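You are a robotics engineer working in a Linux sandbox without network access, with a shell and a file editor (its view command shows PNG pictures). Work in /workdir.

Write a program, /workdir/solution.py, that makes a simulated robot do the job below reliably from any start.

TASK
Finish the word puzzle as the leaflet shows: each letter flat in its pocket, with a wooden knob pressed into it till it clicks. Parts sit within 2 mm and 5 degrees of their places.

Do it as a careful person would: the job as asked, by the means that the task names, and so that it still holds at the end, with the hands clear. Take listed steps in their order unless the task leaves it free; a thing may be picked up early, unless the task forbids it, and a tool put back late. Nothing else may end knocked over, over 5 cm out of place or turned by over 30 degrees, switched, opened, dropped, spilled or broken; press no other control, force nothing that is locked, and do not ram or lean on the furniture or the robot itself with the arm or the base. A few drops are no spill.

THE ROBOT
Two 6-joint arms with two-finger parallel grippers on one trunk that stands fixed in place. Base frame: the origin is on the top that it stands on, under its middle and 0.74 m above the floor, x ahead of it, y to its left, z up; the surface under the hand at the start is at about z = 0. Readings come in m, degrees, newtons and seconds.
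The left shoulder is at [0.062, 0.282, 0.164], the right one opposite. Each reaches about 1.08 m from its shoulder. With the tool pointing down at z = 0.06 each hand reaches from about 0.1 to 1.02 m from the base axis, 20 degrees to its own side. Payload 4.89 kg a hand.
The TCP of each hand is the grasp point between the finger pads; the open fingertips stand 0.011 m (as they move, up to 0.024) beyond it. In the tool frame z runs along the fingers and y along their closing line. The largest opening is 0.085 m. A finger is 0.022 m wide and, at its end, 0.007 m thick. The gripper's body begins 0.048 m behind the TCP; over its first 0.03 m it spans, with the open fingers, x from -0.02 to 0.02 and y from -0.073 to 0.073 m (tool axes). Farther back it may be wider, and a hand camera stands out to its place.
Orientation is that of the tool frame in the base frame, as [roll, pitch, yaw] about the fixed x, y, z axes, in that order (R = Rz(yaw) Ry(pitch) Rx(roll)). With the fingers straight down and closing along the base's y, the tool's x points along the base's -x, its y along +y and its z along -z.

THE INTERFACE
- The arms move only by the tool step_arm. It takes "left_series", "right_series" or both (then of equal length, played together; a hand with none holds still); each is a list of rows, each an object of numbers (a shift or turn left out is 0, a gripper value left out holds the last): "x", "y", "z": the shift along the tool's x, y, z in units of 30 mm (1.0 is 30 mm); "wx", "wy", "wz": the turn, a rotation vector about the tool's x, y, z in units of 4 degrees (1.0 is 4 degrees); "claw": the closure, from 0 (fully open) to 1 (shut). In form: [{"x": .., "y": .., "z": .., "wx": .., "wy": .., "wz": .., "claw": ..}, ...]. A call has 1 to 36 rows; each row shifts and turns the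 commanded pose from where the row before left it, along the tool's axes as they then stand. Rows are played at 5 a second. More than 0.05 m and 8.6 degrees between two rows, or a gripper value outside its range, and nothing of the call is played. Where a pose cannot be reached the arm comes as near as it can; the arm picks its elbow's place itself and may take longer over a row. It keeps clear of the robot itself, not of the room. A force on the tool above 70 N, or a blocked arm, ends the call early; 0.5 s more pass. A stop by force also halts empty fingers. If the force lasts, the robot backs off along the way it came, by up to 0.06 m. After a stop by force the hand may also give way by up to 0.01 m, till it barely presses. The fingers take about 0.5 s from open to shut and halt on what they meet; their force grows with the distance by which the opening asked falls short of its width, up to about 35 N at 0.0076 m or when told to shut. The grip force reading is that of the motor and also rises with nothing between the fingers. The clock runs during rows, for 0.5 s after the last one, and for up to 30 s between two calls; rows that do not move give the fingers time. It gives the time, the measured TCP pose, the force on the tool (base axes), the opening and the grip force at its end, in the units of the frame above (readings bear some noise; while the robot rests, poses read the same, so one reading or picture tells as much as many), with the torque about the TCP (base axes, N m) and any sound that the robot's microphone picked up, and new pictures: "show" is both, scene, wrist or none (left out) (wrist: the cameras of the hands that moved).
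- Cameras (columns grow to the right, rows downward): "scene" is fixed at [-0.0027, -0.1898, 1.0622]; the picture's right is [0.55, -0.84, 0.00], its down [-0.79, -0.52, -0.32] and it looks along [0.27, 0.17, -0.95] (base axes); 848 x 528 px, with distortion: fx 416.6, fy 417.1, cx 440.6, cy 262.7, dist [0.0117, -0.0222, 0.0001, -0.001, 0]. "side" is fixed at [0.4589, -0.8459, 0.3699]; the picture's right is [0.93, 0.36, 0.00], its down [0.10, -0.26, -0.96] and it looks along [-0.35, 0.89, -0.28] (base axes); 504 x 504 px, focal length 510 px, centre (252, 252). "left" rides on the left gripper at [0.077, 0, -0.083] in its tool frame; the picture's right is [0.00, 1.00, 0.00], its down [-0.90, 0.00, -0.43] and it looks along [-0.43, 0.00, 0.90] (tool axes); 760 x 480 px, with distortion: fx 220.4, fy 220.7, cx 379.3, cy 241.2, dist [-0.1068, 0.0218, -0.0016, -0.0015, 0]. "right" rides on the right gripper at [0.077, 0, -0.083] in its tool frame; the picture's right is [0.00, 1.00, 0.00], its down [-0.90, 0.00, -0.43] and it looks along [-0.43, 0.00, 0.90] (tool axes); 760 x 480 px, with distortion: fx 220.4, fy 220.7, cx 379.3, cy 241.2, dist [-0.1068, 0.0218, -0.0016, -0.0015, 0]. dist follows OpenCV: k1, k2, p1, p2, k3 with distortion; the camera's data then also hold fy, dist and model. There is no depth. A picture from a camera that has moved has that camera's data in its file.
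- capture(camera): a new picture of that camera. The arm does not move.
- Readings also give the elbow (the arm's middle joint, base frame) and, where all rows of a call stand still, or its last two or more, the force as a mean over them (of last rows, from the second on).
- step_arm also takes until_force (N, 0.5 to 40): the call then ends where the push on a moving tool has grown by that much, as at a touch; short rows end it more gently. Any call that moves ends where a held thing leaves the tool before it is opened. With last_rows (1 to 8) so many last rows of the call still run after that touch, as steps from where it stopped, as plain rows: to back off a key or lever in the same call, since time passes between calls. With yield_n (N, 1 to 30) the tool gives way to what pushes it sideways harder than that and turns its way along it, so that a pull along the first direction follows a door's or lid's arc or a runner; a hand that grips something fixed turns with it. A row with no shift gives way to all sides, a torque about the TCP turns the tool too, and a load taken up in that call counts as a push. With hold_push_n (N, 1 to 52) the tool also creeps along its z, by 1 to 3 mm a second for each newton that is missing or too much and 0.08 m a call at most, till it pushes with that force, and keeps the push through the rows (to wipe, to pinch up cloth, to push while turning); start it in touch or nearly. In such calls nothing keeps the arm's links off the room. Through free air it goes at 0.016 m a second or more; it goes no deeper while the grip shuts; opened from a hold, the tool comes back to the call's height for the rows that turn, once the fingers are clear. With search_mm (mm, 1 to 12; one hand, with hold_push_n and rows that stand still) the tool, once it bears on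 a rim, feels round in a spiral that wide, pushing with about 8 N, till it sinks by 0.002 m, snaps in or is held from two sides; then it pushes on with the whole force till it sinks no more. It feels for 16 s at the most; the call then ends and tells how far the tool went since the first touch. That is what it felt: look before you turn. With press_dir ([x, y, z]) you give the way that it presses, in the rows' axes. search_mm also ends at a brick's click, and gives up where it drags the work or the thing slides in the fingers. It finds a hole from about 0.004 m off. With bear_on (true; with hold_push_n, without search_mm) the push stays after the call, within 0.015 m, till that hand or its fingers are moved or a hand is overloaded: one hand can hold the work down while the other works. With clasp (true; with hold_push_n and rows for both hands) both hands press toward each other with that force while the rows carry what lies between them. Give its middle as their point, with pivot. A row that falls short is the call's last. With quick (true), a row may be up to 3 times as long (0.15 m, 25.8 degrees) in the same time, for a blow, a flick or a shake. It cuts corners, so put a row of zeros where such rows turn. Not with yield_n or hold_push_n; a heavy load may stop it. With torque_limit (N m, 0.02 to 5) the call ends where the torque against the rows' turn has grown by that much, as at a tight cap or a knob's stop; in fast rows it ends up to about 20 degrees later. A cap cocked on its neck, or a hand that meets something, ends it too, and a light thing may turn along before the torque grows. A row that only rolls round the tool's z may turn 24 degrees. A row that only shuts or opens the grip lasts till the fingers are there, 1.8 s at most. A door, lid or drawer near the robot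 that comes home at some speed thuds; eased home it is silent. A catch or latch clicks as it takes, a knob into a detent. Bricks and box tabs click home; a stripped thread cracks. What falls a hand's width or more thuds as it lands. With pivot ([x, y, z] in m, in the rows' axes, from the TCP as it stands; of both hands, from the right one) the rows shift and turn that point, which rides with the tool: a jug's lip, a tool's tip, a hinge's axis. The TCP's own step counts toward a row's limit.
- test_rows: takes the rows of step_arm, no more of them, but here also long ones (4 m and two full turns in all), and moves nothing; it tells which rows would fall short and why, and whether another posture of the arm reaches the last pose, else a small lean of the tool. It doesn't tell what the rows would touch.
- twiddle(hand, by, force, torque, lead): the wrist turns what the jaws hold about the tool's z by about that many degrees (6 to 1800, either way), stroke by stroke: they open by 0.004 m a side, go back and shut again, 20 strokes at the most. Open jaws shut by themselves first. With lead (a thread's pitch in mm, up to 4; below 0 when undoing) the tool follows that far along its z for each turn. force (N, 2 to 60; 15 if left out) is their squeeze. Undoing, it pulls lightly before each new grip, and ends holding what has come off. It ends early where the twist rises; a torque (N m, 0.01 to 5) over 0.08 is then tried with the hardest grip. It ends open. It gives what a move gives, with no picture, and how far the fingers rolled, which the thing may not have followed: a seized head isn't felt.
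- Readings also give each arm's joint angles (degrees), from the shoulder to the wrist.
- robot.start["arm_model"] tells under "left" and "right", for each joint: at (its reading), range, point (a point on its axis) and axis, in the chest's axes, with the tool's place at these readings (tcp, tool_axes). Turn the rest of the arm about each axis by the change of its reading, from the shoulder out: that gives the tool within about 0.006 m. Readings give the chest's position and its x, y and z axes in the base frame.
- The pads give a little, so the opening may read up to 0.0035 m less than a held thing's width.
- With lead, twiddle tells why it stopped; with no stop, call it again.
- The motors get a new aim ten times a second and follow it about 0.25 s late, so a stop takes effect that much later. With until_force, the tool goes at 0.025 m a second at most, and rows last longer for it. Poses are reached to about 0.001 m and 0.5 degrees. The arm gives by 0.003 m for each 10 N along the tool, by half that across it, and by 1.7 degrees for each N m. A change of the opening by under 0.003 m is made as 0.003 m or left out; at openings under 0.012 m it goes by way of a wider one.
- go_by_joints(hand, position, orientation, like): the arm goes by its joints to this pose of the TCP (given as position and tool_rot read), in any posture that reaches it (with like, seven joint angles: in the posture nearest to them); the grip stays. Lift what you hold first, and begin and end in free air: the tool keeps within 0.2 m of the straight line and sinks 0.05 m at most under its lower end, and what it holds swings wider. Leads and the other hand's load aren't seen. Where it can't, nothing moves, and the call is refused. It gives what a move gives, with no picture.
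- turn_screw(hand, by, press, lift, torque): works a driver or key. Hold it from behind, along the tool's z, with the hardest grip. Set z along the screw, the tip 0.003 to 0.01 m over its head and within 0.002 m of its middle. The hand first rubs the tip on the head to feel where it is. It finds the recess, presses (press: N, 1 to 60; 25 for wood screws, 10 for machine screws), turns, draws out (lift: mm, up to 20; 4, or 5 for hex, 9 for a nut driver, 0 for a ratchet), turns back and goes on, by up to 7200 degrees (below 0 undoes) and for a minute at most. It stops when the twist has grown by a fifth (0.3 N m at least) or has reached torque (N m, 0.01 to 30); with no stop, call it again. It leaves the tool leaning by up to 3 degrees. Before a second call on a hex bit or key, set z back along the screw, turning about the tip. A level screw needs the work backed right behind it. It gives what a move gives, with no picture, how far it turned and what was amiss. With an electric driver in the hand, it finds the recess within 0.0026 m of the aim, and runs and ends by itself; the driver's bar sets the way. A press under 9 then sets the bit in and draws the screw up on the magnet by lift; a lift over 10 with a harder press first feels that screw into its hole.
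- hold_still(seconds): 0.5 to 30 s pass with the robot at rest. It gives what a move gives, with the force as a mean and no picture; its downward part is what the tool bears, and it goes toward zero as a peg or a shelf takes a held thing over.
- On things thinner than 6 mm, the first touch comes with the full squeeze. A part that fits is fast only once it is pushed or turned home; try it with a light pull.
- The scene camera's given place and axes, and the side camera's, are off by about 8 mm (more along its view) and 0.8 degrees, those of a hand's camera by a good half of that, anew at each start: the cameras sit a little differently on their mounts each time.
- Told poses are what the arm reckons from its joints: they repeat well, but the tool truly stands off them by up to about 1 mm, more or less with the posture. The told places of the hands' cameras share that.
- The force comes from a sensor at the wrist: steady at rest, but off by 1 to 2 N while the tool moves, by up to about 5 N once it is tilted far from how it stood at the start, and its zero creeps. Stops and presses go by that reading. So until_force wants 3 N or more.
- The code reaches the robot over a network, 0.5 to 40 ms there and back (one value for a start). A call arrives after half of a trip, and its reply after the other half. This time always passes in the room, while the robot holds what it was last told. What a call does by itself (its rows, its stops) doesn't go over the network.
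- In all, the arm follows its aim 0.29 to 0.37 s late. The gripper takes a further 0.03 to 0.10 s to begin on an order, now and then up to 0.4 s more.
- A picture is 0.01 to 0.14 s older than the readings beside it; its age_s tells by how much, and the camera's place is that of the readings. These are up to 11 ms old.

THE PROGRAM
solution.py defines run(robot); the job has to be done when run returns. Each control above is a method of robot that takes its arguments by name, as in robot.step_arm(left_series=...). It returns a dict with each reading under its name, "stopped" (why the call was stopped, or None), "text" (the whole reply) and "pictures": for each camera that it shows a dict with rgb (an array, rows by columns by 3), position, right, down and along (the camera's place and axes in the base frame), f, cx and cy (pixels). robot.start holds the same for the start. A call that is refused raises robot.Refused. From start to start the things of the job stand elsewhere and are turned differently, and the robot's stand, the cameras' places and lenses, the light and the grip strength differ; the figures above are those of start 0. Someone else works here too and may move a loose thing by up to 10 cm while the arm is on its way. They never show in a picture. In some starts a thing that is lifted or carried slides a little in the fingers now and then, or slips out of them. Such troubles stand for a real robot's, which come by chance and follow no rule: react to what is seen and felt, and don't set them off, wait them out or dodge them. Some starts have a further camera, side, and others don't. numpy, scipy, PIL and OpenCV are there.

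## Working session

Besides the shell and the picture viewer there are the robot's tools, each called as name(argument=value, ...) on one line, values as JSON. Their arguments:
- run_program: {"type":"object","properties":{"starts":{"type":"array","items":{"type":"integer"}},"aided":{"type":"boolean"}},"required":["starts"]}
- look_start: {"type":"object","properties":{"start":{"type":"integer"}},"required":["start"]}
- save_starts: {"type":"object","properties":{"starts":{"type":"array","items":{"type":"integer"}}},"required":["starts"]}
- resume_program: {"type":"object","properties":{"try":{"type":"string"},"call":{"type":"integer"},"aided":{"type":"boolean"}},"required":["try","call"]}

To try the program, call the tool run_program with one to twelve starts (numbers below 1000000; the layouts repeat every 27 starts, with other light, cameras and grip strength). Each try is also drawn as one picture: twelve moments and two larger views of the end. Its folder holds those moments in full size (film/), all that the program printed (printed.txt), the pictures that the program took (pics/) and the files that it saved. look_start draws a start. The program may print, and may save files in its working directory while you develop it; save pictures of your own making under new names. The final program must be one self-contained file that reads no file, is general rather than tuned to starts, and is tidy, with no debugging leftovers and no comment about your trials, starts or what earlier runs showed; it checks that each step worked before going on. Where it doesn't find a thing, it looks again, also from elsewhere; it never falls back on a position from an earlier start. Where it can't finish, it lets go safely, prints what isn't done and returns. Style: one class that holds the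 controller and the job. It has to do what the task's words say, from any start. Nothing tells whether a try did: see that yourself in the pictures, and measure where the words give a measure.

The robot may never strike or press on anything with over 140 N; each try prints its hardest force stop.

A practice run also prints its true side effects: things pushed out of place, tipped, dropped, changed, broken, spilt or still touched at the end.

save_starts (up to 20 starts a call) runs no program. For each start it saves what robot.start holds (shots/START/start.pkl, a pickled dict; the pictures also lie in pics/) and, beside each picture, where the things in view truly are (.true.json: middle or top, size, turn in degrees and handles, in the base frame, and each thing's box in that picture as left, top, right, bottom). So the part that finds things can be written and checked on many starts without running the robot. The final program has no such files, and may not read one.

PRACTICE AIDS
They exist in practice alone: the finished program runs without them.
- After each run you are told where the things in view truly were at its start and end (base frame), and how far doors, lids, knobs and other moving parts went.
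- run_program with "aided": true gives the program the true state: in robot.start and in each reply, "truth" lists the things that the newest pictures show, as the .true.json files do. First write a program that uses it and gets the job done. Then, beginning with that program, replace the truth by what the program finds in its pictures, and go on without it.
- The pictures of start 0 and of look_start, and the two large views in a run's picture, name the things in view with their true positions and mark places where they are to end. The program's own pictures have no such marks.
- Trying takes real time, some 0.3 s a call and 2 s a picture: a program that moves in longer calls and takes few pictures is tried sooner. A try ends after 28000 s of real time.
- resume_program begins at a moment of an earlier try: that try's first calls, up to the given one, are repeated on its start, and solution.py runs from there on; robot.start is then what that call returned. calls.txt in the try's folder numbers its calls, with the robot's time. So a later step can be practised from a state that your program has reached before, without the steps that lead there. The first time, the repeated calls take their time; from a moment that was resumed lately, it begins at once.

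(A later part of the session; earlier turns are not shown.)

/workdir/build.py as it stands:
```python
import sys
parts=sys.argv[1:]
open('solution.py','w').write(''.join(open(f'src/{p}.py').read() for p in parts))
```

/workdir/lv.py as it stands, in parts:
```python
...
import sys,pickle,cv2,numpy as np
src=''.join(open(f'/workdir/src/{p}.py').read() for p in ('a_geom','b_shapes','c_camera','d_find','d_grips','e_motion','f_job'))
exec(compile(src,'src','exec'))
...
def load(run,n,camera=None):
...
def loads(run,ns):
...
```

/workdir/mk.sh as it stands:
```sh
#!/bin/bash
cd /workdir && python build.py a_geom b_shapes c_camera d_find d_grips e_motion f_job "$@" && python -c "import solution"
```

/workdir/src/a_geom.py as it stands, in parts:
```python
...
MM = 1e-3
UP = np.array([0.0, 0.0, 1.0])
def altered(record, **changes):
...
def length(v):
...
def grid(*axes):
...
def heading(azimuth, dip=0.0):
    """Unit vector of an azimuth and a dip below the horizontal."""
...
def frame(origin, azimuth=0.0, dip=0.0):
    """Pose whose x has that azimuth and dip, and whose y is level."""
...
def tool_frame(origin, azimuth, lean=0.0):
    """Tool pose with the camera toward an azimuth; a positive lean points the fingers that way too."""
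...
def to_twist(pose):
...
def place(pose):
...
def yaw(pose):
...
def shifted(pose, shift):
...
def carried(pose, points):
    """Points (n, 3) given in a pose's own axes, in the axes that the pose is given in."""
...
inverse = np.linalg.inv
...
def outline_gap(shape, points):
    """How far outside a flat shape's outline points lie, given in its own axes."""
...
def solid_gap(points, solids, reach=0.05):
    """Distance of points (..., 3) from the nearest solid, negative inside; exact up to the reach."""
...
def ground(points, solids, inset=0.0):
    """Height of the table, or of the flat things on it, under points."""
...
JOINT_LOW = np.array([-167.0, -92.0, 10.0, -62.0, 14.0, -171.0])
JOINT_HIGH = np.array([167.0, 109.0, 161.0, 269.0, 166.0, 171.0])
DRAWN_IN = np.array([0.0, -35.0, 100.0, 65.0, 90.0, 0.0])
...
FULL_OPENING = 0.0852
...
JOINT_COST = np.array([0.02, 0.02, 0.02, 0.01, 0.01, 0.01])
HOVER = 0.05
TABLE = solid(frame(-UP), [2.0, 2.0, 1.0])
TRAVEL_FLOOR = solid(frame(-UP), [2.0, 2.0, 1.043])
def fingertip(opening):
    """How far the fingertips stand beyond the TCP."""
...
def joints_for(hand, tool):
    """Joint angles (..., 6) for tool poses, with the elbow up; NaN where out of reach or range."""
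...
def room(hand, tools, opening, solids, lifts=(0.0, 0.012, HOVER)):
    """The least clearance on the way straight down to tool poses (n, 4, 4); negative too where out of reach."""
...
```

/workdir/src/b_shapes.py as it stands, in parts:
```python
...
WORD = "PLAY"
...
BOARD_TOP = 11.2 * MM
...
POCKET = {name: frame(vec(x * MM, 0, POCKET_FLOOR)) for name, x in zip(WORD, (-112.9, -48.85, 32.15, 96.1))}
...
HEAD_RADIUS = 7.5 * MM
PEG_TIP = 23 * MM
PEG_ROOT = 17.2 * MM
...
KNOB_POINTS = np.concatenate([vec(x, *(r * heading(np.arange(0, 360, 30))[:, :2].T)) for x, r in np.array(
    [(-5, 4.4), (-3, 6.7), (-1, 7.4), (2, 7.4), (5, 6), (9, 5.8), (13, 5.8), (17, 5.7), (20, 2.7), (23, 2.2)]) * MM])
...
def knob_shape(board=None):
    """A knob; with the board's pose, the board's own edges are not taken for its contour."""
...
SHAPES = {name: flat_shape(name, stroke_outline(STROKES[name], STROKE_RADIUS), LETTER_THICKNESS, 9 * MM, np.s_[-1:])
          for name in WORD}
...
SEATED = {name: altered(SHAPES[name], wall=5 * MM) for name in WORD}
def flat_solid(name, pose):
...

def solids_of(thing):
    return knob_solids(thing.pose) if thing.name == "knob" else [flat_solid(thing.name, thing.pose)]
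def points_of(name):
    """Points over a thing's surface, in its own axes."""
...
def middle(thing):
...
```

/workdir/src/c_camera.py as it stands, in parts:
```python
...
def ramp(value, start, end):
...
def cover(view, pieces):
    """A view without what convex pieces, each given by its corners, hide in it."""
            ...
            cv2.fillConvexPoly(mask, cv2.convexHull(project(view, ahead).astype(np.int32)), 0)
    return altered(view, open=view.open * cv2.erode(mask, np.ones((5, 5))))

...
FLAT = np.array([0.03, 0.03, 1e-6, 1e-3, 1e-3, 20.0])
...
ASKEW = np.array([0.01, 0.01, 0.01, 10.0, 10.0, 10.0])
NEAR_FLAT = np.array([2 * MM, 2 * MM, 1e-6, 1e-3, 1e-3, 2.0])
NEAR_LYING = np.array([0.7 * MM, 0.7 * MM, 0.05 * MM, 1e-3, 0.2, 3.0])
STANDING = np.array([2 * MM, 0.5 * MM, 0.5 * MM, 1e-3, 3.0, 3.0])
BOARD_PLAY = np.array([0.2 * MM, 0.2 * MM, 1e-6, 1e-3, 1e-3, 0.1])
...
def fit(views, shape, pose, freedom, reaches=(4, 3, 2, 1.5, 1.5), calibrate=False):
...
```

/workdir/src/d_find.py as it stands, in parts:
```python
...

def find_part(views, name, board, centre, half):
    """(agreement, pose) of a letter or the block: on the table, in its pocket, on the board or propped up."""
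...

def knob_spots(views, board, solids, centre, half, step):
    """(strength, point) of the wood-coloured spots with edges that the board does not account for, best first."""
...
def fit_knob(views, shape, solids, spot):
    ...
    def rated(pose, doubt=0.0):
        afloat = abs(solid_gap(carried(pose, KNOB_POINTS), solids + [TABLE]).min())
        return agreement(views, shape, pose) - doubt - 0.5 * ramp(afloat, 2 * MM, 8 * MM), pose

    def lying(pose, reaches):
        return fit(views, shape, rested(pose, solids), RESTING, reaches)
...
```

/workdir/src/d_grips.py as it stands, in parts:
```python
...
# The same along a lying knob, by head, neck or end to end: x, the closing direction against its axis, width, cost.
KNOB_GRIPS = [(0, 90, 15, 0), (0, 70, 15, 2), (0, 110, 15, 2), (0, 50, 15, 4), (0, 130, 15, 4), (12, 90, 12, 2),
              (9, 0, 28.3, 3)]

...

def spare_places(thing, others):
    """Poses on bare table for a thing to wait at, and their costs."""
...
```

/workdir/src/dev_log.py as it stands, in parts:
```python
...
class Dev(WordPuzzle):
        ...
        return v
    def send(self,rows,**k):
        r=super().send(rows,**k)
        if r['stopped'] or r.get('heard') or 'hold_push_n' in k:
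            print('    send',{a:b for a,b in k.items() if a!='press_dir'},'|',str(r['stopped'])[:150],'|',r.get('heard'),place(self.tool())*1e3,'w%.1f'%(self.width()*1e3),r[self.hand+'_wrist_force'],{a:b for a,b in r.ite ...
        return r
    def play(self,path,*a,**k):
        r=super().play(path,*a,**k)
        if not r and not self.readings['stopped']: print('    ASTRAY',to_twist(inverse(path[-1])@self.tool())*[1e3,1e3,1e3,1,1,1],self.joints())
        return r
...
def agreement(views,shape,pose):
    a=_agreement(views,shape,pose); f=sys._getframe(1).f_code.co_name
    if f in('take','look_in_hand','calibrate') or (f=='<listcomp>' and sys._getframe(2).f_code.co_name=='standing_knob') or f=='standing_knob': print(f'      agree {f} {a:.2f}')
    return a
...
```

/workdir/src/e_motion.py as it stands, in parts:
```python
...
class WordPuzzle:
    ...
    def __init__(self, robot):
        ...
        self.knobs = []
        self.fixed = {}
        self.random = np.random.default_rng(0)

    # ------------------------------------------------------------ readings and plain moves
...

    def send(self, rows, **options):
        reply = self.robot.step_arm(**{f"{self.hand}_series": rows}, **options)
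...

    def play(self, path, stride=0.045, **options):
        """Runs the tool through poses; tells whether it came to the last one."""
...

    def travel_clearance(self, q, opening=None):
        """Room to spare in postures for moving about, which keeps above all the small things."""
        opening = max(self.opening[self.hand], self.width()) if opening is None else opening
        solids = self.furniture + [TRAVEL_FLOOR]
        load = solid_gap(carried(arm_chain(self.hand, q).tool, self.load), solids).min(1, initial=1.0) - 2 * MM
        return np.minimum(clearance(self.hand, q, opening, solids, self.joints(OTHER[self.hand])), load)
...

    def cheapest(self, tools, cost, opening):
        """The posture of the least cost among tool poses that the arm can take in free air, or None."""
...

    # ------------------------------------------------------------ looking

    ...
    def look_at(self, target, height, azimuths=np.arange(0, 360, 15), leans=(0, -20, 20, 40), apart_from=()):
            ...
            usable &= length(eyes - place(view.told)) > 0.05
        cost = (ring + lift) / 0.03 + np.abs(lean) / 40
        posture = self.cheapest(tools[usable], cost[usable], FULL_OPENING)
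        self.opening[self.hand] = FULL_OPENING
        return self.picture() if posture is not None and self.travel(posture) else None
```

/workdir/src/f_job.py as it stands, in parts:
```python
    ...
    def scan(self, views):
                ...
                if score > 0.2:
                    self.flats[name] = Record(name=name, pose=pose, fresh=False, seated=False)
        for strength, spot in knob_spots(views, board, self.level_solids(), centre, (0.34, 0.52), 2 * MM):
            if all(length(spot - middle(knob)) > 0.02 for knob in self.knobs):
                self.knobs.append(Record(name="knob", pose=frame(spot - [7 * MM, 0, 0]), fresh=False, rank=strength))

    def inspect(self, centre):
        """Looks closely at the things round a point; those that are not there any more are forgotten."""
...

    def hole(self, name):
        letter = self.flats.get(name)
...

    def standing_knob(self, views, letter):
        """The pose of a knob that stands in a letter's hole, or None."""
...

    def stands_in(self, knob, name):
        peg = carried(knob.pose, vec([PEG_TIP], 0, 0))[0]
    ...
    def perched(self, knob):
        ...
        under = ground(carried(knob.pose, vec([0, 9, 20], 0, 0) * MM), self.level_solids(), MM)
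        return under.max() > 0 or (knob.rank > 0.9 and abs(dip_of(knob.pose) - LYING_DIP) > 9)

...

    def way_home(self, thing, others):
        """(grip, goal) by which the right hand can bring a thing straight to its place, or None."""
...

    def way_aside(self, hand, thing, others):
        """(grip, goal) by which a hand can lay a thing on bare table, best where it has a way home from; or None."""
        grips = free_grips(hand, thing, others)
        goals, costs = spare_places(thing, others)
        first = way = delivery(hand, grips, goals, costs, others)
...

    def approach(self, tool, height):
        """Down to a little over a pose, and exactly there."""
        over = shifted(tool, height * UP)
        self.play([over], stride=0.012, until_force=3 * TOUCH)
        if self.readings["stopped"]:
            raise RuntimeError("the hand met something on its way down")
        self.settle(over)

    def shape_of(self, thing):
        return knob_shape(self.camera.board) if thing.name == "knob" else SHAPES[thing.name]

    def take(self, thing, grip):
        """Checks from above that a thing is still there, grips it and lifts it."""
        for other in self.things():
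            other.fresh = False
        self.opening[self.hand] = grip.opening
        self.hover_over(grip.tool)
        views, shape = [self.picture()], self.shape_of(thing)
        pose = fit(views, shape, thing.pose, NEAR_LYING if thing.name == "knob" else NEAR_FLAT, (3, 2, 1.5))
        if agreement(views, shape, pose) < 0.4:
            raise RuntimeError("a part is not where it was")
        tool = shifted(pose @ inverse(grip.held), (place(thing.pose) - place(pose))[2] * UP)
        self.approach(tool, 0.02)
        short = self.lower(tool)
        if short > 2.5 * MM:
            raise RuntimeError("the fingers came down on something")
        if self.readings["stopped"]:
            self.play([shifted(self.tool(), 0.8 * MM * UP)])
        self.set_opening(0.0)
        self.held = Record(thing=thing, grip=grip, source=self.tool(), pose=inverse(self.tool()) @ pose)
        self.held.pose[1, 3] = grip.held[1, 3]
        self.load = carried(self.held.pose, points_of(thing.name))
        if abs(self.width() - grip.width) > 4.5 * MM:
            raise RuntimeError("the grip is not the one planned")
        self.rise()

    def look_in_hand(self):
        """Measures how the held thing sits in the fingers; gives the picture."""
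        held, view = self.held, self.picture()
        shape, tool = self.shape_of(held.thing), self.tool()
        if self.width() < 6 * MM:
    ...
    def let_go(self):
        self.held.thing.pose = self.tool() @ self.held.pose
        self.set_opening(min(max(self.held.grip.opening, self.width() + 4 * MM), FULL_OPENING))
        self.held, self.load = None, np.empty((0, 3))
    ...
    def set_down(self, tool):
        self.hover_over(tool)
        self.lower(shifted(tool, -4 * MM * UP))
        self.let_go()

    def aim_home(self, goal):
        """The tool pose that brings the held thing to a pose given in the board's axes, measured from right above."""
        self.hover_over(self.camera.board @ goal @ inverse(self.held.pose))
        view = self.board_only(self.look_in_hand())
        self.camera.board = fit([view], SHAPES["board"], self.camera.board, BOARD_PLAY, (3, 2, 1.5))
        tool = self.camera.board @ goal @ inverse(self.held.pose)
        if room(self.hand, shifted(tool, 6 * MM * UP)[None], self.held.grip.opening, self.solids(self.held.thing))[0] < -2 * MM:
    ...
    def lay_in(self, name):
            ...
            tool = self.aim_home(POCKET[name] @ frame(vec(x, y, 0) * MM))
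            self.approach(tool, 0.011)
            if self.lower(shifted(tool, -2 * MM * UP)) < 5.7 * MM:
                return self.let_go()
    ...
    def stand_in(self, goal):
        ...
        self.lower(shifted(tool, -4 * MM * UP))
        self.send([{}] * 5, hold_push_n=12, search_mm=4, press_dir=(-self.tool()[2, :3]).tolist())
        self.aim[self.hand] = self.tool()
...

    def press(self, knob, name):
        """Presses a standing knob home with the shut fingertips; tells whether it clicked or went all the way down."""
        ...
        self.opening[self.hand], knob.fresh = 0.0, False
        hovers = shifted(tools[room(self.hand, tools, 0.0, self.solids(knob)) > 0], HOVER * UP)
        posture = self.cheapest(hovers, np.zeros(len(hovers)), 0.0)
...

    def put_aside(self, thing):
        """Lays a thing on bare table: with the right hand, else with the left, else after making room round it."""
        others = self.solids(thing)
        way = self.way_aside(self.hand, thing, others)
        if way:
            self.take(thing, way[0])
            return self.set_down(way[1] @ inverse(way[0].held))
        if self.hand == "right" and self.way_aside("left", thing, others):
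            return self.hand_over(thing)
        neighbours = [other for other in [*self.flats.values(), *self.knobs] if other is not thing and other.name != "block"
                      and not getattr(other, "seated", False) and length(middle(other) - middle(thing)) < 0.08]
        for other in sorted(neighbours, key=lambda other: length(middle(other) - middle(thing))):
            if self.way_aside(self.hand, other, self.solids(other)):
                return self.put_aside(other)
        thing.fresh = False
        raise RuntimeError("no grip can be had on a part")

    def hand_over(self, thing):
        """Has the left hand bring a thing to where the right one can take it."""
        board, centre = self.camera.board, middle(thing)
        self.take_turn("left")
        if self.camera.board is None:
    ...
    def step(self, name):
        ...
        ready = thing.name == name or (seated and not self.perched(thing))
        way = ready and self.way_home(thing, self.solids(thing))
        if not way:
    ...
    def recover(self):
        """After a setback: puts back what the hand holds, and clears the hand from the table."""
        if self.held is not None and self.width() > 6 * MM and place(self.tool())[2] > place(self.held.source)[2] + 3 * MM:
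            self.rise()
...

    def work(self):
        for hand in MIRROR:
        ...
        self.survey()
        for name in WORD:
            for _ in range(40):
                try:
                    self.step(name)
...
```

```bash
cd /workdir && cat > ed.py <<'E'
def sub(f,a,b):
    f='/workdir/src/'+f+'.py'; s=open(f).read(); assert s.count(a)==1,(f,s.count(a),a); open(f,'w').write(s.replace(a,b))
def rep(f,start,end,new):
    f='/workdir/src/'+f+'.py'; s=open(f).read(); assert s.count(start)==1,(f,s.count(start),start); a=s.index(start); b=s.index(end,a+len(start)) if end else len(s); open(f,'w').write(s[:a]+new+s[b:])
E
python - <<'E'
from ed import *
sub('a_geom','167.0, 109.0, 161.0','167.0, 109.0, 156.0')
rep('d_find','def find_part','def knob_spots','''def afloat(points, solids):
    """From 0 to 1, how far a thing with these points is from resting on the table or on flat things."""
    return ramp(abs(solid_gap(points, solids + [TABLE]).min()), 2 * MM, 8 * MM)


def find_part(views, thing, board, solids):
    """(agreement, pose) of a letter or the block near where it was: flat, in its pocket, on the board or propped up."""
    shape, floor = SHAPES[thing.name], middle(thing) * [1, 1, 0]
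    by_board = thing.name in WORD and outline_gap(SHAPES["base"], carried(inverse(board), floor[None]))[0] < 0.05

    def rated(pose, doubt, shape=shape):
        return agreement(views, shape, pose) - doubt - afloat(carried(pose, points_of(thing.name)), solids), pose

    found = [rated(fit(views, shape, frame(place(thing.pose) * [1, 1, 0], yaw(thing.pose)), FLAT), 0.0)]
    if by_board:
        found.append(rated(fit(views, SEATED[thing.name], board @ POCKET[thing.name], NEAR_FLAT), -0.03, SEATED[thing.name]))
    if best(found)[0] < 0.6:
        found += [rated(find_flat(views, shape, floor + level * UP, 0.13, 2.5 * MM)[1], 0.05)
                  for level in (0.0, BOARD_TOP)[:1 + by_board]]
    if thing.name in WORD:
        found += [rated(fit(views, shape, pose, ASKEW, (6, 5, 4, 3, 2, 1.5)), 0.08) for _, pose in found]
    return best(found)


''')
rep('d_find','        afloat = abs(','    def lying','''        return agreement(views, shape, pose) - doubt - 0.5 * afloat(carried(pose, KNOB_POINTS), solids), pose

''')
sub('d_grips','''(12, 90, 12, 2),
              (9, 0, 28.3, 3)]''','''(12, 90, 12, 2),
              (9, 0, 28.3, 3), (9, 12, 28.3, 5), (9, -12, 28.3, 5)]''')
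sub('d_grips','''def spare_places(''','''def drag(hand, knob, others):
    """(tool, stroke) by which the shut fingertips, set on a knob's head, roll it toward open table; or None."""
    azimuth, turn, ahead = grid(np.arange(0, 360, 15), [0, 180], np.array([-5.5, -2, 2, 6]) * MM).T
    way, head = heading(azimuth), place(knob.pose)
    tools = tool_frame(head + HEAD_RADIUS * UP - ahead[:, None] * way, azimuth + turn) @ frame(-fingertip(0.0) * UP)
    strokes = 2 * (ahead[:, None] + 0.01) * way
    gain = solid_gap(head + 0.01 * way, others) - solid_gap(head, others) + 0.1 * ahead
    free = np.minimum(room(hand, tools, 0.0, others), room(hand, shifted(tools, strokes), 0.0, others)) > 0
    index = np.argmax(gain + free)
    return (tools[index], strokes[index]) if free[index] and gain[index] > 0 else None


def spare_places(''')
rep('e_motion','    def cheapest(','    # ------------------------------------------------------------ looking','''    def go_to_any(self, tools, cost):
        """Travels to the cheapest of these tool poses that the arm can get to; gives its number, or None."""
        q = joints_for(self.hand, tools)
        cost = cost + np.abs(q - self.joints()) @ JOINT_COST
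        order = np.argsort(cost)[:np.isfinite(cost).sum()]
        batches = (order[start:start + 100] for start in range(0, len(order), 100))
        free = (index for batch in batches for index in batch[self.travel_clearance(q[batch]) > MM])
        return next((index for index in itertools.islice(free, 0, 40, 8) if self.travel(q[index])), None)

''')
rep('e_motion','        cost = (ring + lift)',None,'''        cost = (ring + lift) / 0.03 + np.abs(lean) / 40
        self.opening[self.hand] = FULL_OPENING
        return None if self.go_to_any(tools[usable], cost[usable]) is None else self.picture()
''')
sub('e_motion','def travel_clearance(self, q, opening=None):','def travel_clearance(self, q):')
sub('e_motion','        opening = max(self.opening[self.hand], self.width()) if opening is None else opening\n        solids = self.furniture + [TRAVEL_FLOOR]\n','        opening, solids = max(self.opening[self.hand], self.width()), self.furniture + [TRAVEL_FLOOR]\n')
sub('e_motion','        self.fixed = {}\n','        self.fixed = {}\n        self.setbacks = 0\n')
rep('f_job','    def inspect(','    def hole(','''    def follow_board(self, views):
        """The board has a little play between its stops."""
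        self.camera.board = fit([self.board_only(view) for view in views], SHAPES["board"], self.camera.board, BOARD_PLAY)

    def inspect(self, centre):
        """Looks closely at the things round a point; those that are not there any more are forgotten."""
        views = self.close_views(centre)
        if not views:
            raise RuntimeError("no picture can be taken of a part")
        if ground(centre[None], self.level_solids()[:3]).any():
            self.follow_board(views)
        board = self.camera.board

        def near(thing, reach=0.04):
            return length((middle(thing) - centre)[:2]) < reach

        for flat in [flat for flat in self.flats.values() if near(flat, 0.11) and flat.name not in self.fixed]:
            score, pose = find_part(views, flat, board, self.level_solids(flat))
            if score > 0.45:
                flat.pose = pose
                flat.fresh = near(flat)
                flat.seated = flat.name in WORD and (np.abs(to_twist(inverse(board @ POCKET[flat.name]) @ pose)) < SEAT).all()
            elif near(flat, 0.02):
                del self.flats[flat.name]
        standing = [pose for name, flat in self.flats.items() if flat.seated and near(flat) and name not in self.fixed
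                    for pose in self.standing_knobs(views, name)]
        views = [cover(view, [carried(pose, KNOB_POINTS) for pose in standing]) for view in views]
        found = [Record(name="knob", pose=pose, rank=1.0)
                 for pose in standing + find_knobs(views, board, self.level_solids(), centre, 0.065)]
        for knob in found:
            knob.fresh = near(knob)
        self.knobs = found + [knob for knob in self.knobs if not near(knob, 0.05)
                              and all(length(middle(knob) - middle(new)) > 0.015 for new in found)]

''')
rep('f_job','    def standing_knob(','    def stands_in','''    def standing_knobs(self, views, name):
        """The pose of the knob that stands in a letter's hole, if one does."""
        shape = knob_shape(self.camera.board)
        poses = [fit(views, shape, frame(self.hole(name) + height * UP, 0, 90), STANDING) for height in (PEG_ROOT, PEG_TIP)]
        score, pose = best([(agreement(views, shape, pose), pose) for pose in poses])
        return [pose] if score > 0.55 else []

''')
rep('f_job','    def way_home(','    def way_aside','''    def varied_grips(self, hand, thing, others, for_setting=False):
        """The free grips on a thing; the more setbacks there have been, the less the cheapest one is preferred."""
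        grips = free_grips(hand, thing, others, for_setting)
        return altered(grips, cost=grips.cost + self.random.random(len(grips.cost)) * 2.5 * max(self.setbacks - 1, 0))

    def way_home(self, thing, others):
        """(grip, goal) by which the right hand can bring a thing straight to its place, or None."""
        goals = self.homes(thing)
        costs = self.random.random(len(goals)) * self.setbacks
        way = delivery("right", self.varied_grips("right", thing, others, for_setting=True), goals, costs, others)
        return way and (way[0], goals[way[1]])

''')
sub('f_job','        grips = free_grips(hand, thing, others)\n        goals, costs','        grips = self.varied_grips(hand, thing, others)\n        goals, costs')
rep('f_job','    def approach(','    def look_in_hand','''    def approach(self, tool, height):
        """Down to a little over a pose, and exactly there."""
        over = shifted(tool, height * UP)
        if not self.play([over], stride=0.012, until_force=3 * TOUCH):
            raise RuntimeError("the hand was held up on its way down")
        self.settle(over)

    def shape_of(self, thing):
        return knob_shape(self.camera.board) if thing.name == "knob" else SHAPES[thing.name]

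    def come_down_to(self, thing, tool, opening):
        """Checks from above that a thing is still there and brings the tool near; gives the tool pose as it has to be."""
        for other in self.things():
            other.fresh = False
        self.opening[self.hand] = opening
        self.hover_over(tool)
        views, shape = [self.picture()], self.shape_of(thing)
        pose = fit(views, shape, thing.pose, NEAR_LYING if thing.name == "knob" else NEAR_FLAT, (3, 2, 1.5))
        shift = (middle(altered(thing, pose=pose)) - middle(thing)) * [1, 1, 0]
        if agreement(views, shape, pose) < 0.4 or length(shift) > 3 * MM or length(to_twist(inverse(pose) @ thing.pose)[3:]) > 8:
            raise RuntimeError("a part is not where it was")
        thing.pose = shifted(thing.pose, shift)
        self.approach(shifted(tool, shift), 0.02)
        return shifted(tool, shift)

    def take(self, thing, grip):
        """Grips a thing and lifts it."""
        short = self.lower(self.come_down_to(thing, grip.tool, grip.opening))
        if short > 2.5 * MM:
            raise RuntimeError("the fingers came down on something")
        if self.readings["stopped"]:
            self.play([shifted(self.tool(), 0.8 * MM * UP)])
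        self.set_opening(0.0)
        self.held = Record(thing=thing, grip=grip, source=self.tool(), pose=inverse(self.tool()) @ thing.pose)
        self.held.pose[1, 3] = grip.held[1, 3]
        self.load = carried(self.held.pose, points_of(thing.name))
        if abs(self.width() - grip.width) > 4.5 * MM:
            raise RuntimeError("the grip is not the one planned")
        self.rise()
        if abs(self.width() - grip.width) > 4.5 * MM:
            raise RuntimeError("a part has slipped out")

    def roll_clear(self, knob, tool, stroke):
        """Rolls a knob a little way under the shut fingertips, away from what it lies against."""
        if not MM < self.lower(shifted(self.come_down_to(knob, tool, 0.0), -3 * MM * UP)) < 5 * MM:
            raise RuntimeError("the fingers did not come down on the knob")
        pressing = shifted(self.tool(), -1.2 * MM * UP)
        self.play([pressing, shifted(pressing, stroke)], stride=0.002)
        knob.pose = shifted(knob.pose, stroke / 2)
        self.rise()

''')
sub('f_job','''        view = self.board_only(self.look_in_hand())
        self.camera.board = fit([view], SHAPES["board"], self.camera.board, BOARD_PLAY, (3, 2, 1.5))
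''','''        self.follow_board([self.look_in_hand()])
''')
rep('f_job','        self.send([{}] * 5, hold_push_n=12','    def press(','''        if self.width() > 6 * MM:
            self.send([{}] * 5, hold_push_n=8, press_dir=(-self.tool()[2, :3]).tolist())
            self.aim[self.hand] = self.tool()
        self.let_go()

''')
rep('f_job','        hovers = shifted(tools[room','        self.approach(tool, 0.011)\n        clicked','''        tools = tools[room(self.hand, tools, 0.0, self.solids(knob)) > 0]
        number = self.go_to_any(shifted(tools, HOVER * UP), np.zeros(len(tools)))
        if number is None:
            raise RuntimeError("there is no room to press a knob")
        tool = tools[number]
''')
rep('f_job','    def put_aside(','    def hand_over','''    def put_aside(self, thing):
        """Lays a thing on bare table; where the hand cannot take it, sees to it that it can be taken."""
        others = self.solids(thing)
        way = self.way_aside(self.hand, thing, others)
        rolling = thing.name == "knob" and not self.perched(thing) and drag(self.hand, thing, others)
        if rolling and (way is None or way[0].cost > 8 or self.setbacks % 4 == 3) and solid_gap(place(thing.pose), others) < 0.025:
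            return self.roll_clear(thing, *rolling)
        if way:
            self.take(thing, way[0])
            return self.set_down(way[1] @ inverse(way[0].held))
        if self.hand == "right" and self.way_aside("left", thing, others):
            return self.hand_over(thing)
        loose = [other for other in self.knobs + [flat for flat in self.flats.values() if flat.name in WORD and not flat.seated]
                 if other is not thing and length(middle(other) - middle(thing)) < 0.08]
        for other in sorted(loose, key=lambda other: length(middle(other) - middle(thing))):
            if self.way_aside(self.hand, other, self.solids(other)):
                return self.put_aside(other)
        thing.fresh = False
        raise RuntimeError("no grip can be had on a part")

''')
sub('f_job','''        way = ready and self.way_home(thing, self.solids(thing))''','''        way = ready and self.setbacks % 4 != 3 and self.way_home(thing, self.solids(thing))''')
sub('f_job','''        self.lower(shifted(tool, -4 * MM * UP))
        self.let_go()

    def aim_home''','''        self.lower(shifted(tool, -4 * MM * UP))
        self.let_go()
        self.setbacks = 0

    def aim_home''')
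rep('f_job','        if self.held is not None and self.width() > 6 * MM and','    def work','''        self.setbacks += 1
        if self.held is not None:
            self.set_opening(0.0)
            source = self.held.source
            if self.width() > 6 * MM and length(place(self.tool()) - place(source)) > 3 * MM:
                self.rise()
                self.travel(joints_for(self.hand, shifted(source, HOVER * UP)))
                self.lower(shifted(self.tool(), (place(source) - place(self.tool()))[2] * UP))
            self.let_go()
        self.rise()

''')
sub('f_job','''        for name in WORD:
            for _ in range(40):''','''        for name in WORD:
            self.setbacks = 0
            for _ in range(40):''')
sub('f_job',"        self.held.thing.pose = self.tool() @ self.held.pose\n","""        thing = self.held.thing
        thing.pose = self.tool() @ self.held.pose
        thing.pose = shifted(thing.pose, min(0.04 - middle(thing)[2], 0.0) * UP)
""")
rep('dev_log','    def send(','    def play(','''    def send(self,rows,**k):
        r=super().send(rows,**k); st=r['stopped'] or ''
        if st or r.get('heard') or 'hold_push_n' in k:
            print('    send',*[f'{a}={b}' for a,b in k.items() if a!='press_dir'],'|','touch' if 'as much as was asked' in st else st[:90],'|',r.get('heard') or '',place(self.tool())*1e3,'w%.1f'%(self.width()*1e3),np.array(r.get(self.hand+'_mean force',r[self.hand+'_wrist_force'])))
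        return r
    def roll_clear(self,knob,tool,stroke):
        print('ROLL',_d('knob',knob.pose),stroke*1e3,f'v{self.n}'); super().roll_clear(knob,tool,stroke)
''')
rep('dev_log',"    if f in('take'",'    return a',"    if f in('come_down_to','look_in_hand','calibrate','standing_knobs') and not(f=='standing_knobs' and a<.3): builtins.print(f' <{f[:4]} {a:.2f}>',file=_log,end='')\n")
E
./mk.sh dev_log; cat > lg.sh <<'E'
#!/bin/bash
# brief log: lg.sh RUN
grep -v -e "| touch |" -e ASTRAY_ /workdir/runs/$1/log.txt | cut -c1-${2:-170}
E
chmod +x lg.sh; cat > d2.py <<'E'
from lv import *
V=loads('014_start3',[19,20,21]); b=V[0].d['flats']['block'].pose
d=load('014_start3',22).d; k=[k for k in d['knobs'] if k.rank==1][0]
O=d['furniture']+[flat_solid('block',b)]
f=free_grips('right',k,O); print(f.cost[:5],drag('right',k,O))
V=loads('014_start2',[43,44,45]); d=V[0].d; B=d['camera'].board
B2=fit([cover(v,[carried(t.pose,points_of(t.name)) for t in [*d['flats'].values(),*d['knobs']]]) for v in V],SHAPES['board'],B,BOARD_PLAY); print(to_twist(inverse(B)@B2)*[1e3,1e3,1e3,1,1,1])
s,p=find_part(V,d['flats']['L'],B2,[flat_solid(n,B2) for n in('board','base','stops')]); print(s,to_twist(inverse(B2@POCKET['L'])@p)*[1e3,1e3,1e3,1,1,1])
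E
python d2.py
```

```text
[7.08 7.08 7.44 7.44 8.13] (array([[ 1.  ,  0.  ,  0.  ,  0.42],
       [ 0.  , -1.  ,  0.  ,  0.03],
       [ 0.  ,  0.  , -1.  ,  0.04],
       [ 0.  ,  0.  ,  0.  ,  1.  ]]), array([ 0.01,  0.  , -0.  ]))
[-0.97 -0.58 -0.    0.    0.   -0.53]
0.642139751811962 [ 0.67 -0.25  0.    0.    0.   -0.26]
```

```bash
cd /workdir && python - <<'E'
from ed import *
sub('b_shapes','def solids_of(thing):','''def part(name, pose, rank=1.0):
    """A thing on the table. Its rank is below 1 till it has been seen closely; it is fresh till a hand has worked."""
    return Record(name=name, pose=pose, rank=rank, fresh=False, seated=False)


def solids_of(thing):''')
sub('f_job','Record(name=name, pose=pose, fresh=False, seated=False)','part(name, pose)')
sub('f_job','Record(name="knob", pose=frame(spot - [7 * MM, 0, 0]), fresh=False, rank=strength)','part("knob", frame(spot - [7 * MM, 0, 0]), strength)')
sub('f_job','''[Record(name="knob", pose=pose, rank=1.0)
                 for pose in''','''[part("knob", pose) for pose in''')
sub('f_job','''        loose = [other for other in self.knobs + [flat for flat in self.flats.values() if flat.name in WORD and not flat.seated]
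                 if other is not thing and length(middle(other) - middle(thing)) < 0.08]''','''        loose = [other for other in [*self.knobs, *self.flats.values()] if other is not thing and other.name != "block"
                 and other.rank == 1 and not other.seated and length(middle(other) - middle(thing)) < 0.08]''')
sub('f_job','knob.rank > 0.9','knob.rank == 1')
E
./mk.sh dev_log
```

```text
(no output)
```

run_program(starts=[0,1,2,3,11,26], aided=true)

```text
start 0: the program ran to its end; ended at 457 s after 296 calls; force stops 0; side effects: none; picture: runs/015_start0/film.png
truly, at the start (base frame, m): red letter middle [0.056, -0.127, 0.006], turned 134.0 degrees; yellow letter middle [0.122, 0.298, 0.006], turned 174.0 degrees; green letter middle [0.353, 0.335, 0.006], turned -172.0 degrees; blue letter middle [0.395, -0.107, 0.006], turned -153.0 degrees; wooden knob middle [0.253, 0.038, 0.017], turned 72.0 degrees; wooden knob middle [0.11, 0.151, 0.006], turned 54.0 degrees; wooden knob middle [0.325, -0.259, 0.006], turned -73.0 degrees; wooden knob middle [0.193, 0.104, 0.013], turned -26.0 degrees; leaflet middle [0.564, 0.132, 0.133], turned -87.0 degrees; white supply box middle [0.56, -0.47, 0.05], turned -92.0 degrees; brown supply box middle [0.57, 0.58, 0.05], turned -85.0 degrees; brown supply box middle [0.31, -0.44, 0.028], turned -94.0 degrees
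truly, at the end (base frame, m): red letter middle [0.217, 0.158, 0.011], turned -91.0 degrees; yellow letter middle [0.216, 0.095, 0.011], turned -91.0 degrees; green letter middle [0.353, 0.335, 0.006], turned -172.0 degrees; blue letter middle [0.395, -0.107, 0.006], turned -153.0 degrees; wooden knob middle [0.287, -0.145, 0.007], turned 50.0 degrees; wooden knob middle [0.11, 0.151, 0.006], turned 54.0 degrees; wooden knob middle [0.325, -0.259, 0.006], turned -73.0 degrees; wooden knob middle [0.212, 0.173, 0.024], turned 0.0 degrees; knob block middle [0.335, 0.06, 0.009], turned -90.0 degrees; puzzle board middle [0.216, 0.06, 0.006], turned -90.0 degrees; leaflet middle [0.564, 0.132, 0.133], turned -87.0 degrees
done P t 456.9 pics 69 cpu 42

start 1: the program ran to its end; ended at 962 s after 596 calls; force stops 0; side effects: none; picture: runs/015_start1/film.png
truly, at the start (base frame, m): red letter middle [0.113, -0.002, 0.006], turned 92.0 degrees; yellow letter middle [0.456, 0.186, 0.006], turned 177.0 degrees; green letter middle [0.445, 0.444, 0.006], turned 171.0 degrees; blue letter middle [0.342, -0.01, 0.006], turned -152.0 degrees; wooden knob middle [0.23, 0.002, 0.006], turned -126.0 degrees; wooden knob middle [0.154, 0.325, 0.006], turned -108.0 degrees; wooden knob middle [0.243, 0.166, 0.016], turned -32.0 degrees; wooden knob middle [0.271, 0.448, 0.006], turned -148.0 degrees; leaflet middle [0.629, 0.234, 0.133], turned -98.0 degrees; knob block middle [0.385, 0.21, 0.009], turned -90.0 degrees; white supply box middle [0.35, 0.71, 0.028], turned -87.0 degrees; puzzle board middle [0.265, 0.21, 0.006], turned -90.0 degrees; brown supply box middle [0.62, 0.73, 0.05], turned -85.0 degrees; brown supply box middle [0.36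, -0.29, 0.028], turned -94.0 degrees
truly, at the end (base frame, m): red letter middle [0.266, 0.309, 0.011], turned -90.0 degrees; yellow letter middle [0.267, 0.246, 0.011], turned -91.0 degrees; green letter middle [0.266, 0.18, 0.011], turned -90.0 degrees; blue letter middle [0.266, 0.115, 0.011], turned -90.0 degrees; wooden knob middle [0.26, 0.324, 0.024], turned -77.0 degrees; wooden knob middle [0.28, 0.18, 0.024], turned 165.0 degrees; wooden knob middle [0.259, 0.261, 0.024], turned -72.0 degrees; wooden knob middle [0.267, 0.116, 0.024], turned -16.0 degrees; puzzle board middle [0.266, 0.211, 0.006], turned -90.0 degrees; knob block middle [0.385, 0.21, 0.009], turned -90.0 degrees; leaflet middle [0.629, 0.234, 0.133], turned -98.0 degrees; brown supply box middle [0.36, -0.29, 0.028], turned -94.0 degrees
done PLAY t 962.4 pics 144 cpu 82

start 2: the program ran to its end; ended at 990 s after 642 calls; force stops 0; side effects: none; picture: runs/015_start2/film.png
truly, at the start (base frame, m): red letter middle [0.046, -0.095, 0.006], turned -77.0 degrees; yellow letter middle [0.083, 0.203, 0.006], turned 25.0 degrees; green letter middle [0.287, 0.325, 0.006], turned 72.0 degrees; blue letter middle [0.378, -0.126, 0.006], turned -7.0 degrees; wooden knob middle [0.103, -0.118, 0.006], turned -122.0 degrees; wooden knob middle [0.365, 0.214, 0.006], turned -136.0 degrees; wooden knob middle [0.399, 0.043, 0.006], turned -82.0 degrees; wooden knob middle [0.399, 0.141, 0.006], turned -26.0 degrees; leaflet middle [0.572, 0.09, 0.133], turned -83.0 degrees; brown supply box middle [0.57, 0.58, 0.05], turned -85.0 degrees; knob block middle [0.335, 0.06, 0.009], turned -90.0 degrees
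truly, at the end (base frame, m): red letter middle [0.215, 0.159, 0.011], turned -90.0 degrees; yellow letter middle [0.216, 0.096, 0.011], turned -90.0 degrees; green letter middle [0.216, 0.029, 0.011], turned -91.0 degrees; blue letter middle [0.216, -0.035, 0.011], turned -90.0 degrees; wooden knob middle [0.21, 0.175, 0.026], turned -98.0 degrees; wooden knob middle [0.208, 0.11, 0.024], turned 31.0 degrees; wooden knob middle [0.076, 0.034, 0.007], turned 149.0 degrees; wooden knob middle [0.23, 0.029, 0.024], turned 105.0 degrees; leaflet middle [0.572, 0.09, 0.133], turned -83.0 degrees; knob block middle [0.335, 0.06, 0.009], turned -90.0 degrees; puzzle board middle [0.216, 0.061, 0.006], turned -90.0 degrees; white supply box middle [0.3, 0.56, 0.028], turned -87.0 degrees; brown supply box middle [0.57, 0.58, 0.05], turned -85.0 degrees
done PLA t 990.0 pics 166 cpu 90

start 3: the program ran to its end; ended at 714 s after 448 calls; force stops 0; side effects: none; picture: runs/015_start3/film.png
truly, at the start (base frame, m): red letter middle [0.257, -0.151, 0.006], turned -160.0 degrees; yellow letter middle [0.08, 0.091, 0.006], turned 55.0 degrees; green letter middle [0.277, 0.281, 0.006], turned 115.0 degrees; blue letter middle [0.363, -0.173, 0.006], turned 82.0 degrees; wooden knob middle [0.405, 0.19, 0.006], turned 147.0 degrees; wooden knob middle [0.166, -0.187, 0.006], turned -50.0 degrees; wooden knob middle [0.408, 0.036, 0.006], turned 40.0 degrees; wooden knob middle [0.331, 0.214, 0.006], turned -31.0 degrees; leaflet middle [0.585, 0.008, 0.133], turned -98.0 degrees; brown supply box middle [0.57, 0.58, 0.05], turned -85.0 degrees; white supply box middle [0.3, 0.56, 0.028], turned -87.0 degrees; knob block middle [0.375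, 0.063, 0.009], turned -85.0 degrees; white supply box middle [0.56, -0.47, 0.05], turned -92.0 degrees
truly, at the end (base frame, m): red letter middle [0.215, 0.158, 0.011], turned -92.0 degrees; yellow letter middle [0.08, 0.091, 0.006], turned 55.0 degrees; green letter middle [0.277, 0.281, 0.006], turned 115.0 degrees; blue letter middle [0.363, -0.173, 0.006], turned 82.0 degrees; wooden knob middle [0.405, 0.19, 0.006], turned 147.0 degrees; wooden knob middle [0.441, 0.269, 0.007], turned 32.0 degrees; wooden knob middle [0.408, 0.036, 0.006], turned 40.0 degrees; wooden knob middle [0.331, 0.214, 0.006], turned -31.0 degrees; knob block middle [0.375, 0.063, 0.009], turned -85.0 degrees; leaflet middle [0.585, 0.008, 0.133], turned -98.0 degrees; puzzle board middle [0.215, 0.06, 0.006], turned -90.0 degrees; white supply box middle [0.3, 0.56, 0.028], turned -87.0 degrees; brown supply box middle [0.57, 0.58, 0.05], turned -85.0 degrees
done  t 714.2 pics 105 cpu 43

start 11: the program ran to its end; ended at 274 s after 175 calls; force stops 0; side effects: none; picture: runs/015_start11/film.png
truly, at the start (base frame, m): red letter middle [0.098, 0.017, 0.006], turned 162.0 degrees; yellow letter middle [0.091, 0.29, 0.006], turned -153.0 degrees; green letter middle [0.078, 0.177, 0.006], turned -80.0 degrees; blue letter middle [0.218, -0.138, 0.006], turned 26.0 degrees; wooden knob middle [0.29, 0.033, 0.006], turned -145.0 degrees; wooden knob middle [0.118, 0.283, 0.017], turned 35.0 degrees; wooden knob middle [0.305, 0.23, 0.006], turned 127.0 degrees; wooden knob middle [0.098, 0.211, 0.006], turned -90.0 degrees; leaflet middle [0.561, 0.087, 0.133], turned -100.0 degrees; knob block middle [0.335, 0.11, 0.009], turned -90.0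 degrees; white supply box middle [0.3, 0.61, 0.028], turned -87.0 degrees; brown supply box middle [0.57, 0.63, 0.05], turned -85.0 degrees; puzzle board middle [0.215, 0.11, 0.006], turned -90.0 degrees
truly, at the end (base frame, m): red letter middle [0.216, 0.208, 0.011], turned -91.0 degrees; yellow letter middle [0.215, 0.146, 0.011], turned -91.0 degrees; green letter middle [0.078, 0.177, 0.006], turned -80.0 degrees; blue letter middle [0.218, -0.138, 0.006], turned 26.0 degrees; wooden knob middle [0.29, 0.033, 0.006], turned -145.0 degrees; wooden knob middle [0.322, 0.304, 0.007], turned 107.0 degrees; wooden knob middle [0.212, 0.224, 0.024], turned 79.0 degrees; wooden knob middle [0.098, 0.211, 0.006], turned -90.0 degrees; puzzle board middle [0.216, 0.11, 0.006], turned -91.0 degrees; knob block middle [0.335, 0.11, 0.009], turned -90.0 degrees; leaflet middle [0.561, 0.087, 0.133], turned -100.0 degrees
done P t 274.1 pics 46 cpu 25

start 26: the program ran to its end; ended at 846 s after 525 calls; force stops 0; side effects: none; picture: runs/015_start26/film.png
truly, at the start (base frame, m): red letter middle [0.261, -0.213, 0.006], turned -66.0 degrees; yellow letter middle [0.254, 0.283, 0.006], turned 95.0 degrees; green letter middle [0.249, 0.385, 0.006], turned -125.0 degrees; blue letter middle [0.418, -0.093, 0.006], turned -17.0 degrees; wooden knob middle [0.396, -0.221, 0.006], turned -14.0 degrees; wooden knob middle [0.119, 0.287, 0.006], turned 74.0 degrees; wooden knob middle [0.376, 0.202, 0.006], turned 146.0 degrees; wooden knob middle [0.281, -0.034, 0.014], turned -6.0 degrees; leaflet middle [0.584, 0.007, 0.133], turned -90.0 degrees; knob block middle [0.335, 0.06, 0.009], turned -90.0 degrees; brown supply box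 middle [0.57, 0.58, 0.05], turned -85.0 degrees; white supply box middle [0.56, -0.47, 0.05], turned -92.0 degrees; puzzle board middle [0.215, 0.06, 0.006], turned -90.0 degrees
truly, at the end (base frame, m): red letter middle [0.217, 0.159, 0.011], turned -90.0 degrees; yellow letter middle [0.216, 0.095, 0.011], turned -91.0 degrees; green letter middle [0.249, 0.385, 0.006], turned -125.0 degrees; blue letter middle [0.418, -0.093, 0.006], turned -17.0 degrees; wooden knob middle [0.351, -0.213, 0.007], turned -22.0 degrees; wooden knob middle [0.211, 0.174, 0.024], turned 149.0 degrees; wooden knob middle [0.208, 0.109, 0.024], turned -121.0 degrees; wooden knob middle [0.281, -0.034, 0.014], turned -6.0 degrees; brown supply box middle [0.31, -0.44, 0.028], turned -94.0 degrees; knob block middle [0.335, 0.06, 0.009], turned -90.0 degrees; leaflet middle [0.584, 0.007, 0.133], turned -90.0 degrees; puzzle board middle [0.216, 0.06, 0.006], turned -90.0 degrees; white supply box middle [0.56, -0.47, 0.05], turned -92.0 degrees
done P t 846.2 pics 124 cpu 49
```

```bash
cd /workdir; for s in 0 1 2 3 11 26; do echo "== $s"; grep -h -e Setback -e Not runs/015_start$s/log.txt | sed 's/<[^>]*>//g' | sort | uniq -c; done; ./lg.sh 015_start11 | sed -n '2,200p' | head -75
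```

```text
== 0
      1  Setback at the L: a part is not where it was.
      1 Not finished, as too many setbacks at the L. Still to do: L, A, Y.
     26 Setback at the L: no picture can be taken of a part.
      1 Setback at the L: the L does not go into its pocket.
== 1
      1  Setback at the Y: a part is not where it was.
      2 Setback at the A: no grip can be had on a part.
      3 Setback at the A: the grip is not the one planned.
      1 Setback at the L: a part has shifted in the fingers.
      3 Setback at the Y: a part has shifted in the fingers.
== 2
      1 Not finished, as too many setbacks at the Y. Still to do: Y.
      1 Setback at the L: no grip can be had on a part.
      3 Setback at the Y: a part has shifted in the fingers.
      2 Setback at the Y: a part has slipped out.
      3 Setback at the Y: no grip can be had on a part.
      1 Setback at the Y: the hand was held up on its way down.
== 3
      1 Not finished, as too many setbacks at the P. Still to do: P, L, A, Y.
      9 Setback at the P: a part has shifted in the fingers.
== 11
      1 Not finished, as too many setbacks at the L. Still to do: L, A, Y.
     31 Setback at the L: no picture can be taken of a part.
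      2 Setback at the L: the grip is not the one planned.
      1 Setback at the P: the arm did not get where it was going.
== 26
      1 Not finished, as too many setbacks at the L. Still to do: L, A, Y.
      4 Setback at the L: a part has shifted in the fingers.
      1 Setback at the L: the grip is not the one planned.
      6 Setback at the L: the hand was held up on its way down.
scan 11 P(110.8,11.9,-0.0 y161.9 d0.0 r-0.0) L(103.2,296.2,-0.0 y-151.9 d-0.0 r0.0) A(77.3,176.8,-0.0 y-79.7 d-0.0 r0.0) Y(217.3,-138.1,-0.0 y25.7 d-0.0 r0.0) block(334.9
inspect [101.1  13.2   5.5] v11-13 t58.3
    P(111.7,11.9,-0.0 y162.1 d0.0 r-0.0)  [err [-0.5 -0.5 -0.5] tyaw 162.0 tilt 0]
take right P(111.7,11.9,-0.0 y162.1 d0.0 r-0.0) az162 lean30 w65.0 open77.0 cost5.4 v14
 <come 0.94>    lower short -0.6 take
    holds w65.6 [-0.1 -0.   0.4  0.2  0.1 -0. ]
 <look 0.93> <look 0.93>    in hand v15 w65.6 [ 2.2  0.7  0.1  0.1  0.  -0.1] P(215.4,220.5,54.5 y-90.3 d0.3 r0.1) [err [ 0.3 -1.5 -1.1] tyaw -90.0 tilt 0]
    board [ 0.3 -0.1 -0.1] az-90 lean30 [214.7 222.2  30.4]
    lower short 4.1 lay_in
inspect [217.2 211.9  12.6] v16-18 t94.8
    P(215.4,222.0,5.0 y-90.0 d0.0 r0.0) seated [err [ 0.4 -0.9 -0.5] tyaw -90.0 tilt 0]
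inspect [306.1 227.6   7. ] v19-21 t101.3
    knob(313.8,231.2,7.9 y-167.1 d7.3)  [err [ 0.1 -0.8  0.8] tyaw 127.0 tilt 83]
take right knob(313.8,231.2,7.9 y-167.1 d7.3) az-167 lean45 w15.0 open27.0 cost4.2 v22
 <come 0.98>    lower short -0.4 take
    holds w14.3 [-0.3  0.  -0.3  0.1 -0.2 -0.1]
    send | stopped in row 19 (right hand): the held thing left the tool; the commanded pose is now th |  [208.5 240.4 100.8] w0.0 [ 0.2 -0.5  1.4]
    travel failed [ 70.2  54.   45.2  63.  102.  164. ]
Setback at the P: the arm did not get where it was going.
 <stan 0.93> <stan 0.94>inspect [208.6 222.7  40. ] v23-25 t126.7
    P(215.1,222.2,5.0 y-90.5 d-0.0 r0.0) seated [err [-0.  -0.7 -0.5] tyaw -90.0 tilt 0]
    knob(211.7,221.7,41.3 y-146.7 d88.4)  [err [ 0.5 -0.4  1.3] tyaw 80.0 tilt 6]
press P
    lower short 6.7 press
    send hold_push_n=22 |  |  [212.9 223.4  65.3] w0.0 [-0.6 -1.3 18.6]
    send hold_push_n=36 |  | snap [211.8 223.6  62.9] w0.0 [-3.3 -5.2 33.3]
    ASTRAY [-0.5 -0.1 11.2  0.1  0.2 -0.1] [ 64.9  31.5  93.1 125.   89.7 155.1]
PRESSED P True 147.5
inspect [118.1 285.6  14.8] v26-28 t152.0
    P(215.1,222.2,5.0 y-90.5 d-0.0 r0.0) seated [err [-1.  -0.7 -0.5] tyaw -91.0 tilt 0]
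    L(104.1,295.7,-0.0 y-152.3 d0.0 r0.0)  [err [ 0.8 -0.8 -0.5] tyaw -153.0 tilt 0]
    knob(111.4,278.4,20.4 y29.2 d20.0)  [err [ 0.8 -0.5  0.3] tyaw 35.0 tilt 77]
take right knob(111.4,278.4,20.4 y29.2 d20.0) az29 lean40 w15.0 open27.0 cost3.6 v29
 <come 0.95>    lower short 0.5 take
    holds w15.3 [-0.4 -0.  -0.7  0.1 -0.1 -0.1]
    lower short 6.5 set_down
inspect [ 94.8 298.5   5.5] v30-32 t188.7
    L(104.2,295.2,-0.0 y-152.5 d0.0 r0.0)  [err [ 0.9 -1.2 -0.5] tyaw -153.0 tilt 0]
    knob(77.3,360.9,13.5 y135.3 d26.3)  [err [-26.4 155.5   3.5] tyaw -90.0 tilt 83]
take right L(104.2,295.2,-0.0 y-152.5 d0.0 r0.0) az-63 lean-30 w15.5 open27.5 cost3.8 v33
 <come 0.87>    lower short -0.2 take
    holds w15.6 [-0.  -0.1  0.1 -0.1  0.1  0.1]
 <look 0.65> <look 0.64>    in hand v34 w15.6 [ 0.3  1.4 -0.  -0.1 -0.3 -0.9] L(216.1,157.0,55.2 y-91.2 d-0.1 r-0.0) [err [1.8 0.2 0.7] tyaw -90.0 tilt 0]
    board [-0.6  0.6  0.1] az1 lean-30 [215.  158.9  36.6]
    lower short 4.3 lay_in
inspect [209.3 152.3  12.7] v35-37 t221.0
    L(215.6,158.4,5.0 y-90.4 d0.0 r0.0) seated [err [ 1.5 -0.4 -0.5] tyaw -89.0 tilt 0]
    knob(241.1,178.5,19.0 y-167.4 d6.7)  [err [ 22.4 -46.4  -6.1] tyaw 80.0 tilt 6]
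take right knob(241.1,178.5,19.0 y-167.4 d6.7) az-167 lean0 w15.0 open27.0 cost4.2 v38
 <come 0.41>    lower short 0.1 take
Setback at the L: the grip is not the one planned.
inspect [234.  177.1  18. ] v39-41 t244.4
    L(214.7,160.2,9.5 y-91.6 d12.9 r-7.1)  [err [1.  0.5 0.7] tyaw -89.0 tilt 0]
take right L(214.7,160.2,9.5 y-91.6 d12.9 r-7.1) az88 lean15 w65.0 open77.0 cost3.6 v42
 <come 0.83>    lower short -0.5 take
Setback at the L: the grip is not the one planned.
    send | stopped in row 1 (right hand): the held thing left the tool; the commanded pose is now the |  [215.3 159.8  42.5] w0.0 [-26.4  -3.3  23.5]
    ASTRAY [ 2.6 -0.4 -8.2  0.2  0.1  0.1] [ 59.   21.2 115.  149.3  82.5 151.5]
inspect [207.6 153.2  14.2] v43-45 t269.1
    L(216.1,158.5,5.0 y-90.5 d-0.0 r0.0) seated [err [ 1.  -1.4 -0.5] tyaw -91.0 tilt 0]
Setback at the L: no picture can be taken of a part.
Setback at the L: no picture can be taken of a part.
Setback at the L: no picture can be taken of a part.
Setback at the L: no picture can be taken of a part.
Setback at the L: no picture can be taken of a part.
Setback at the L: no picture can be taken of a part.
Setback at the L: no picture can be taken of a part.
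Setback at the L: no picture can be taken of a part.
Setback at the L: no picture can be taken of a part.
Setback at the L: no picture can be taken of a part.
Setback at the L: no picture can be taken of a part.
Setback at the L: no picture can be taken of a part.
Setback at the L: no picture can be taken of a part.
Setback at the L: no picture can be taken of a part.
Setback at the L: no picture can be taken of a part.
```

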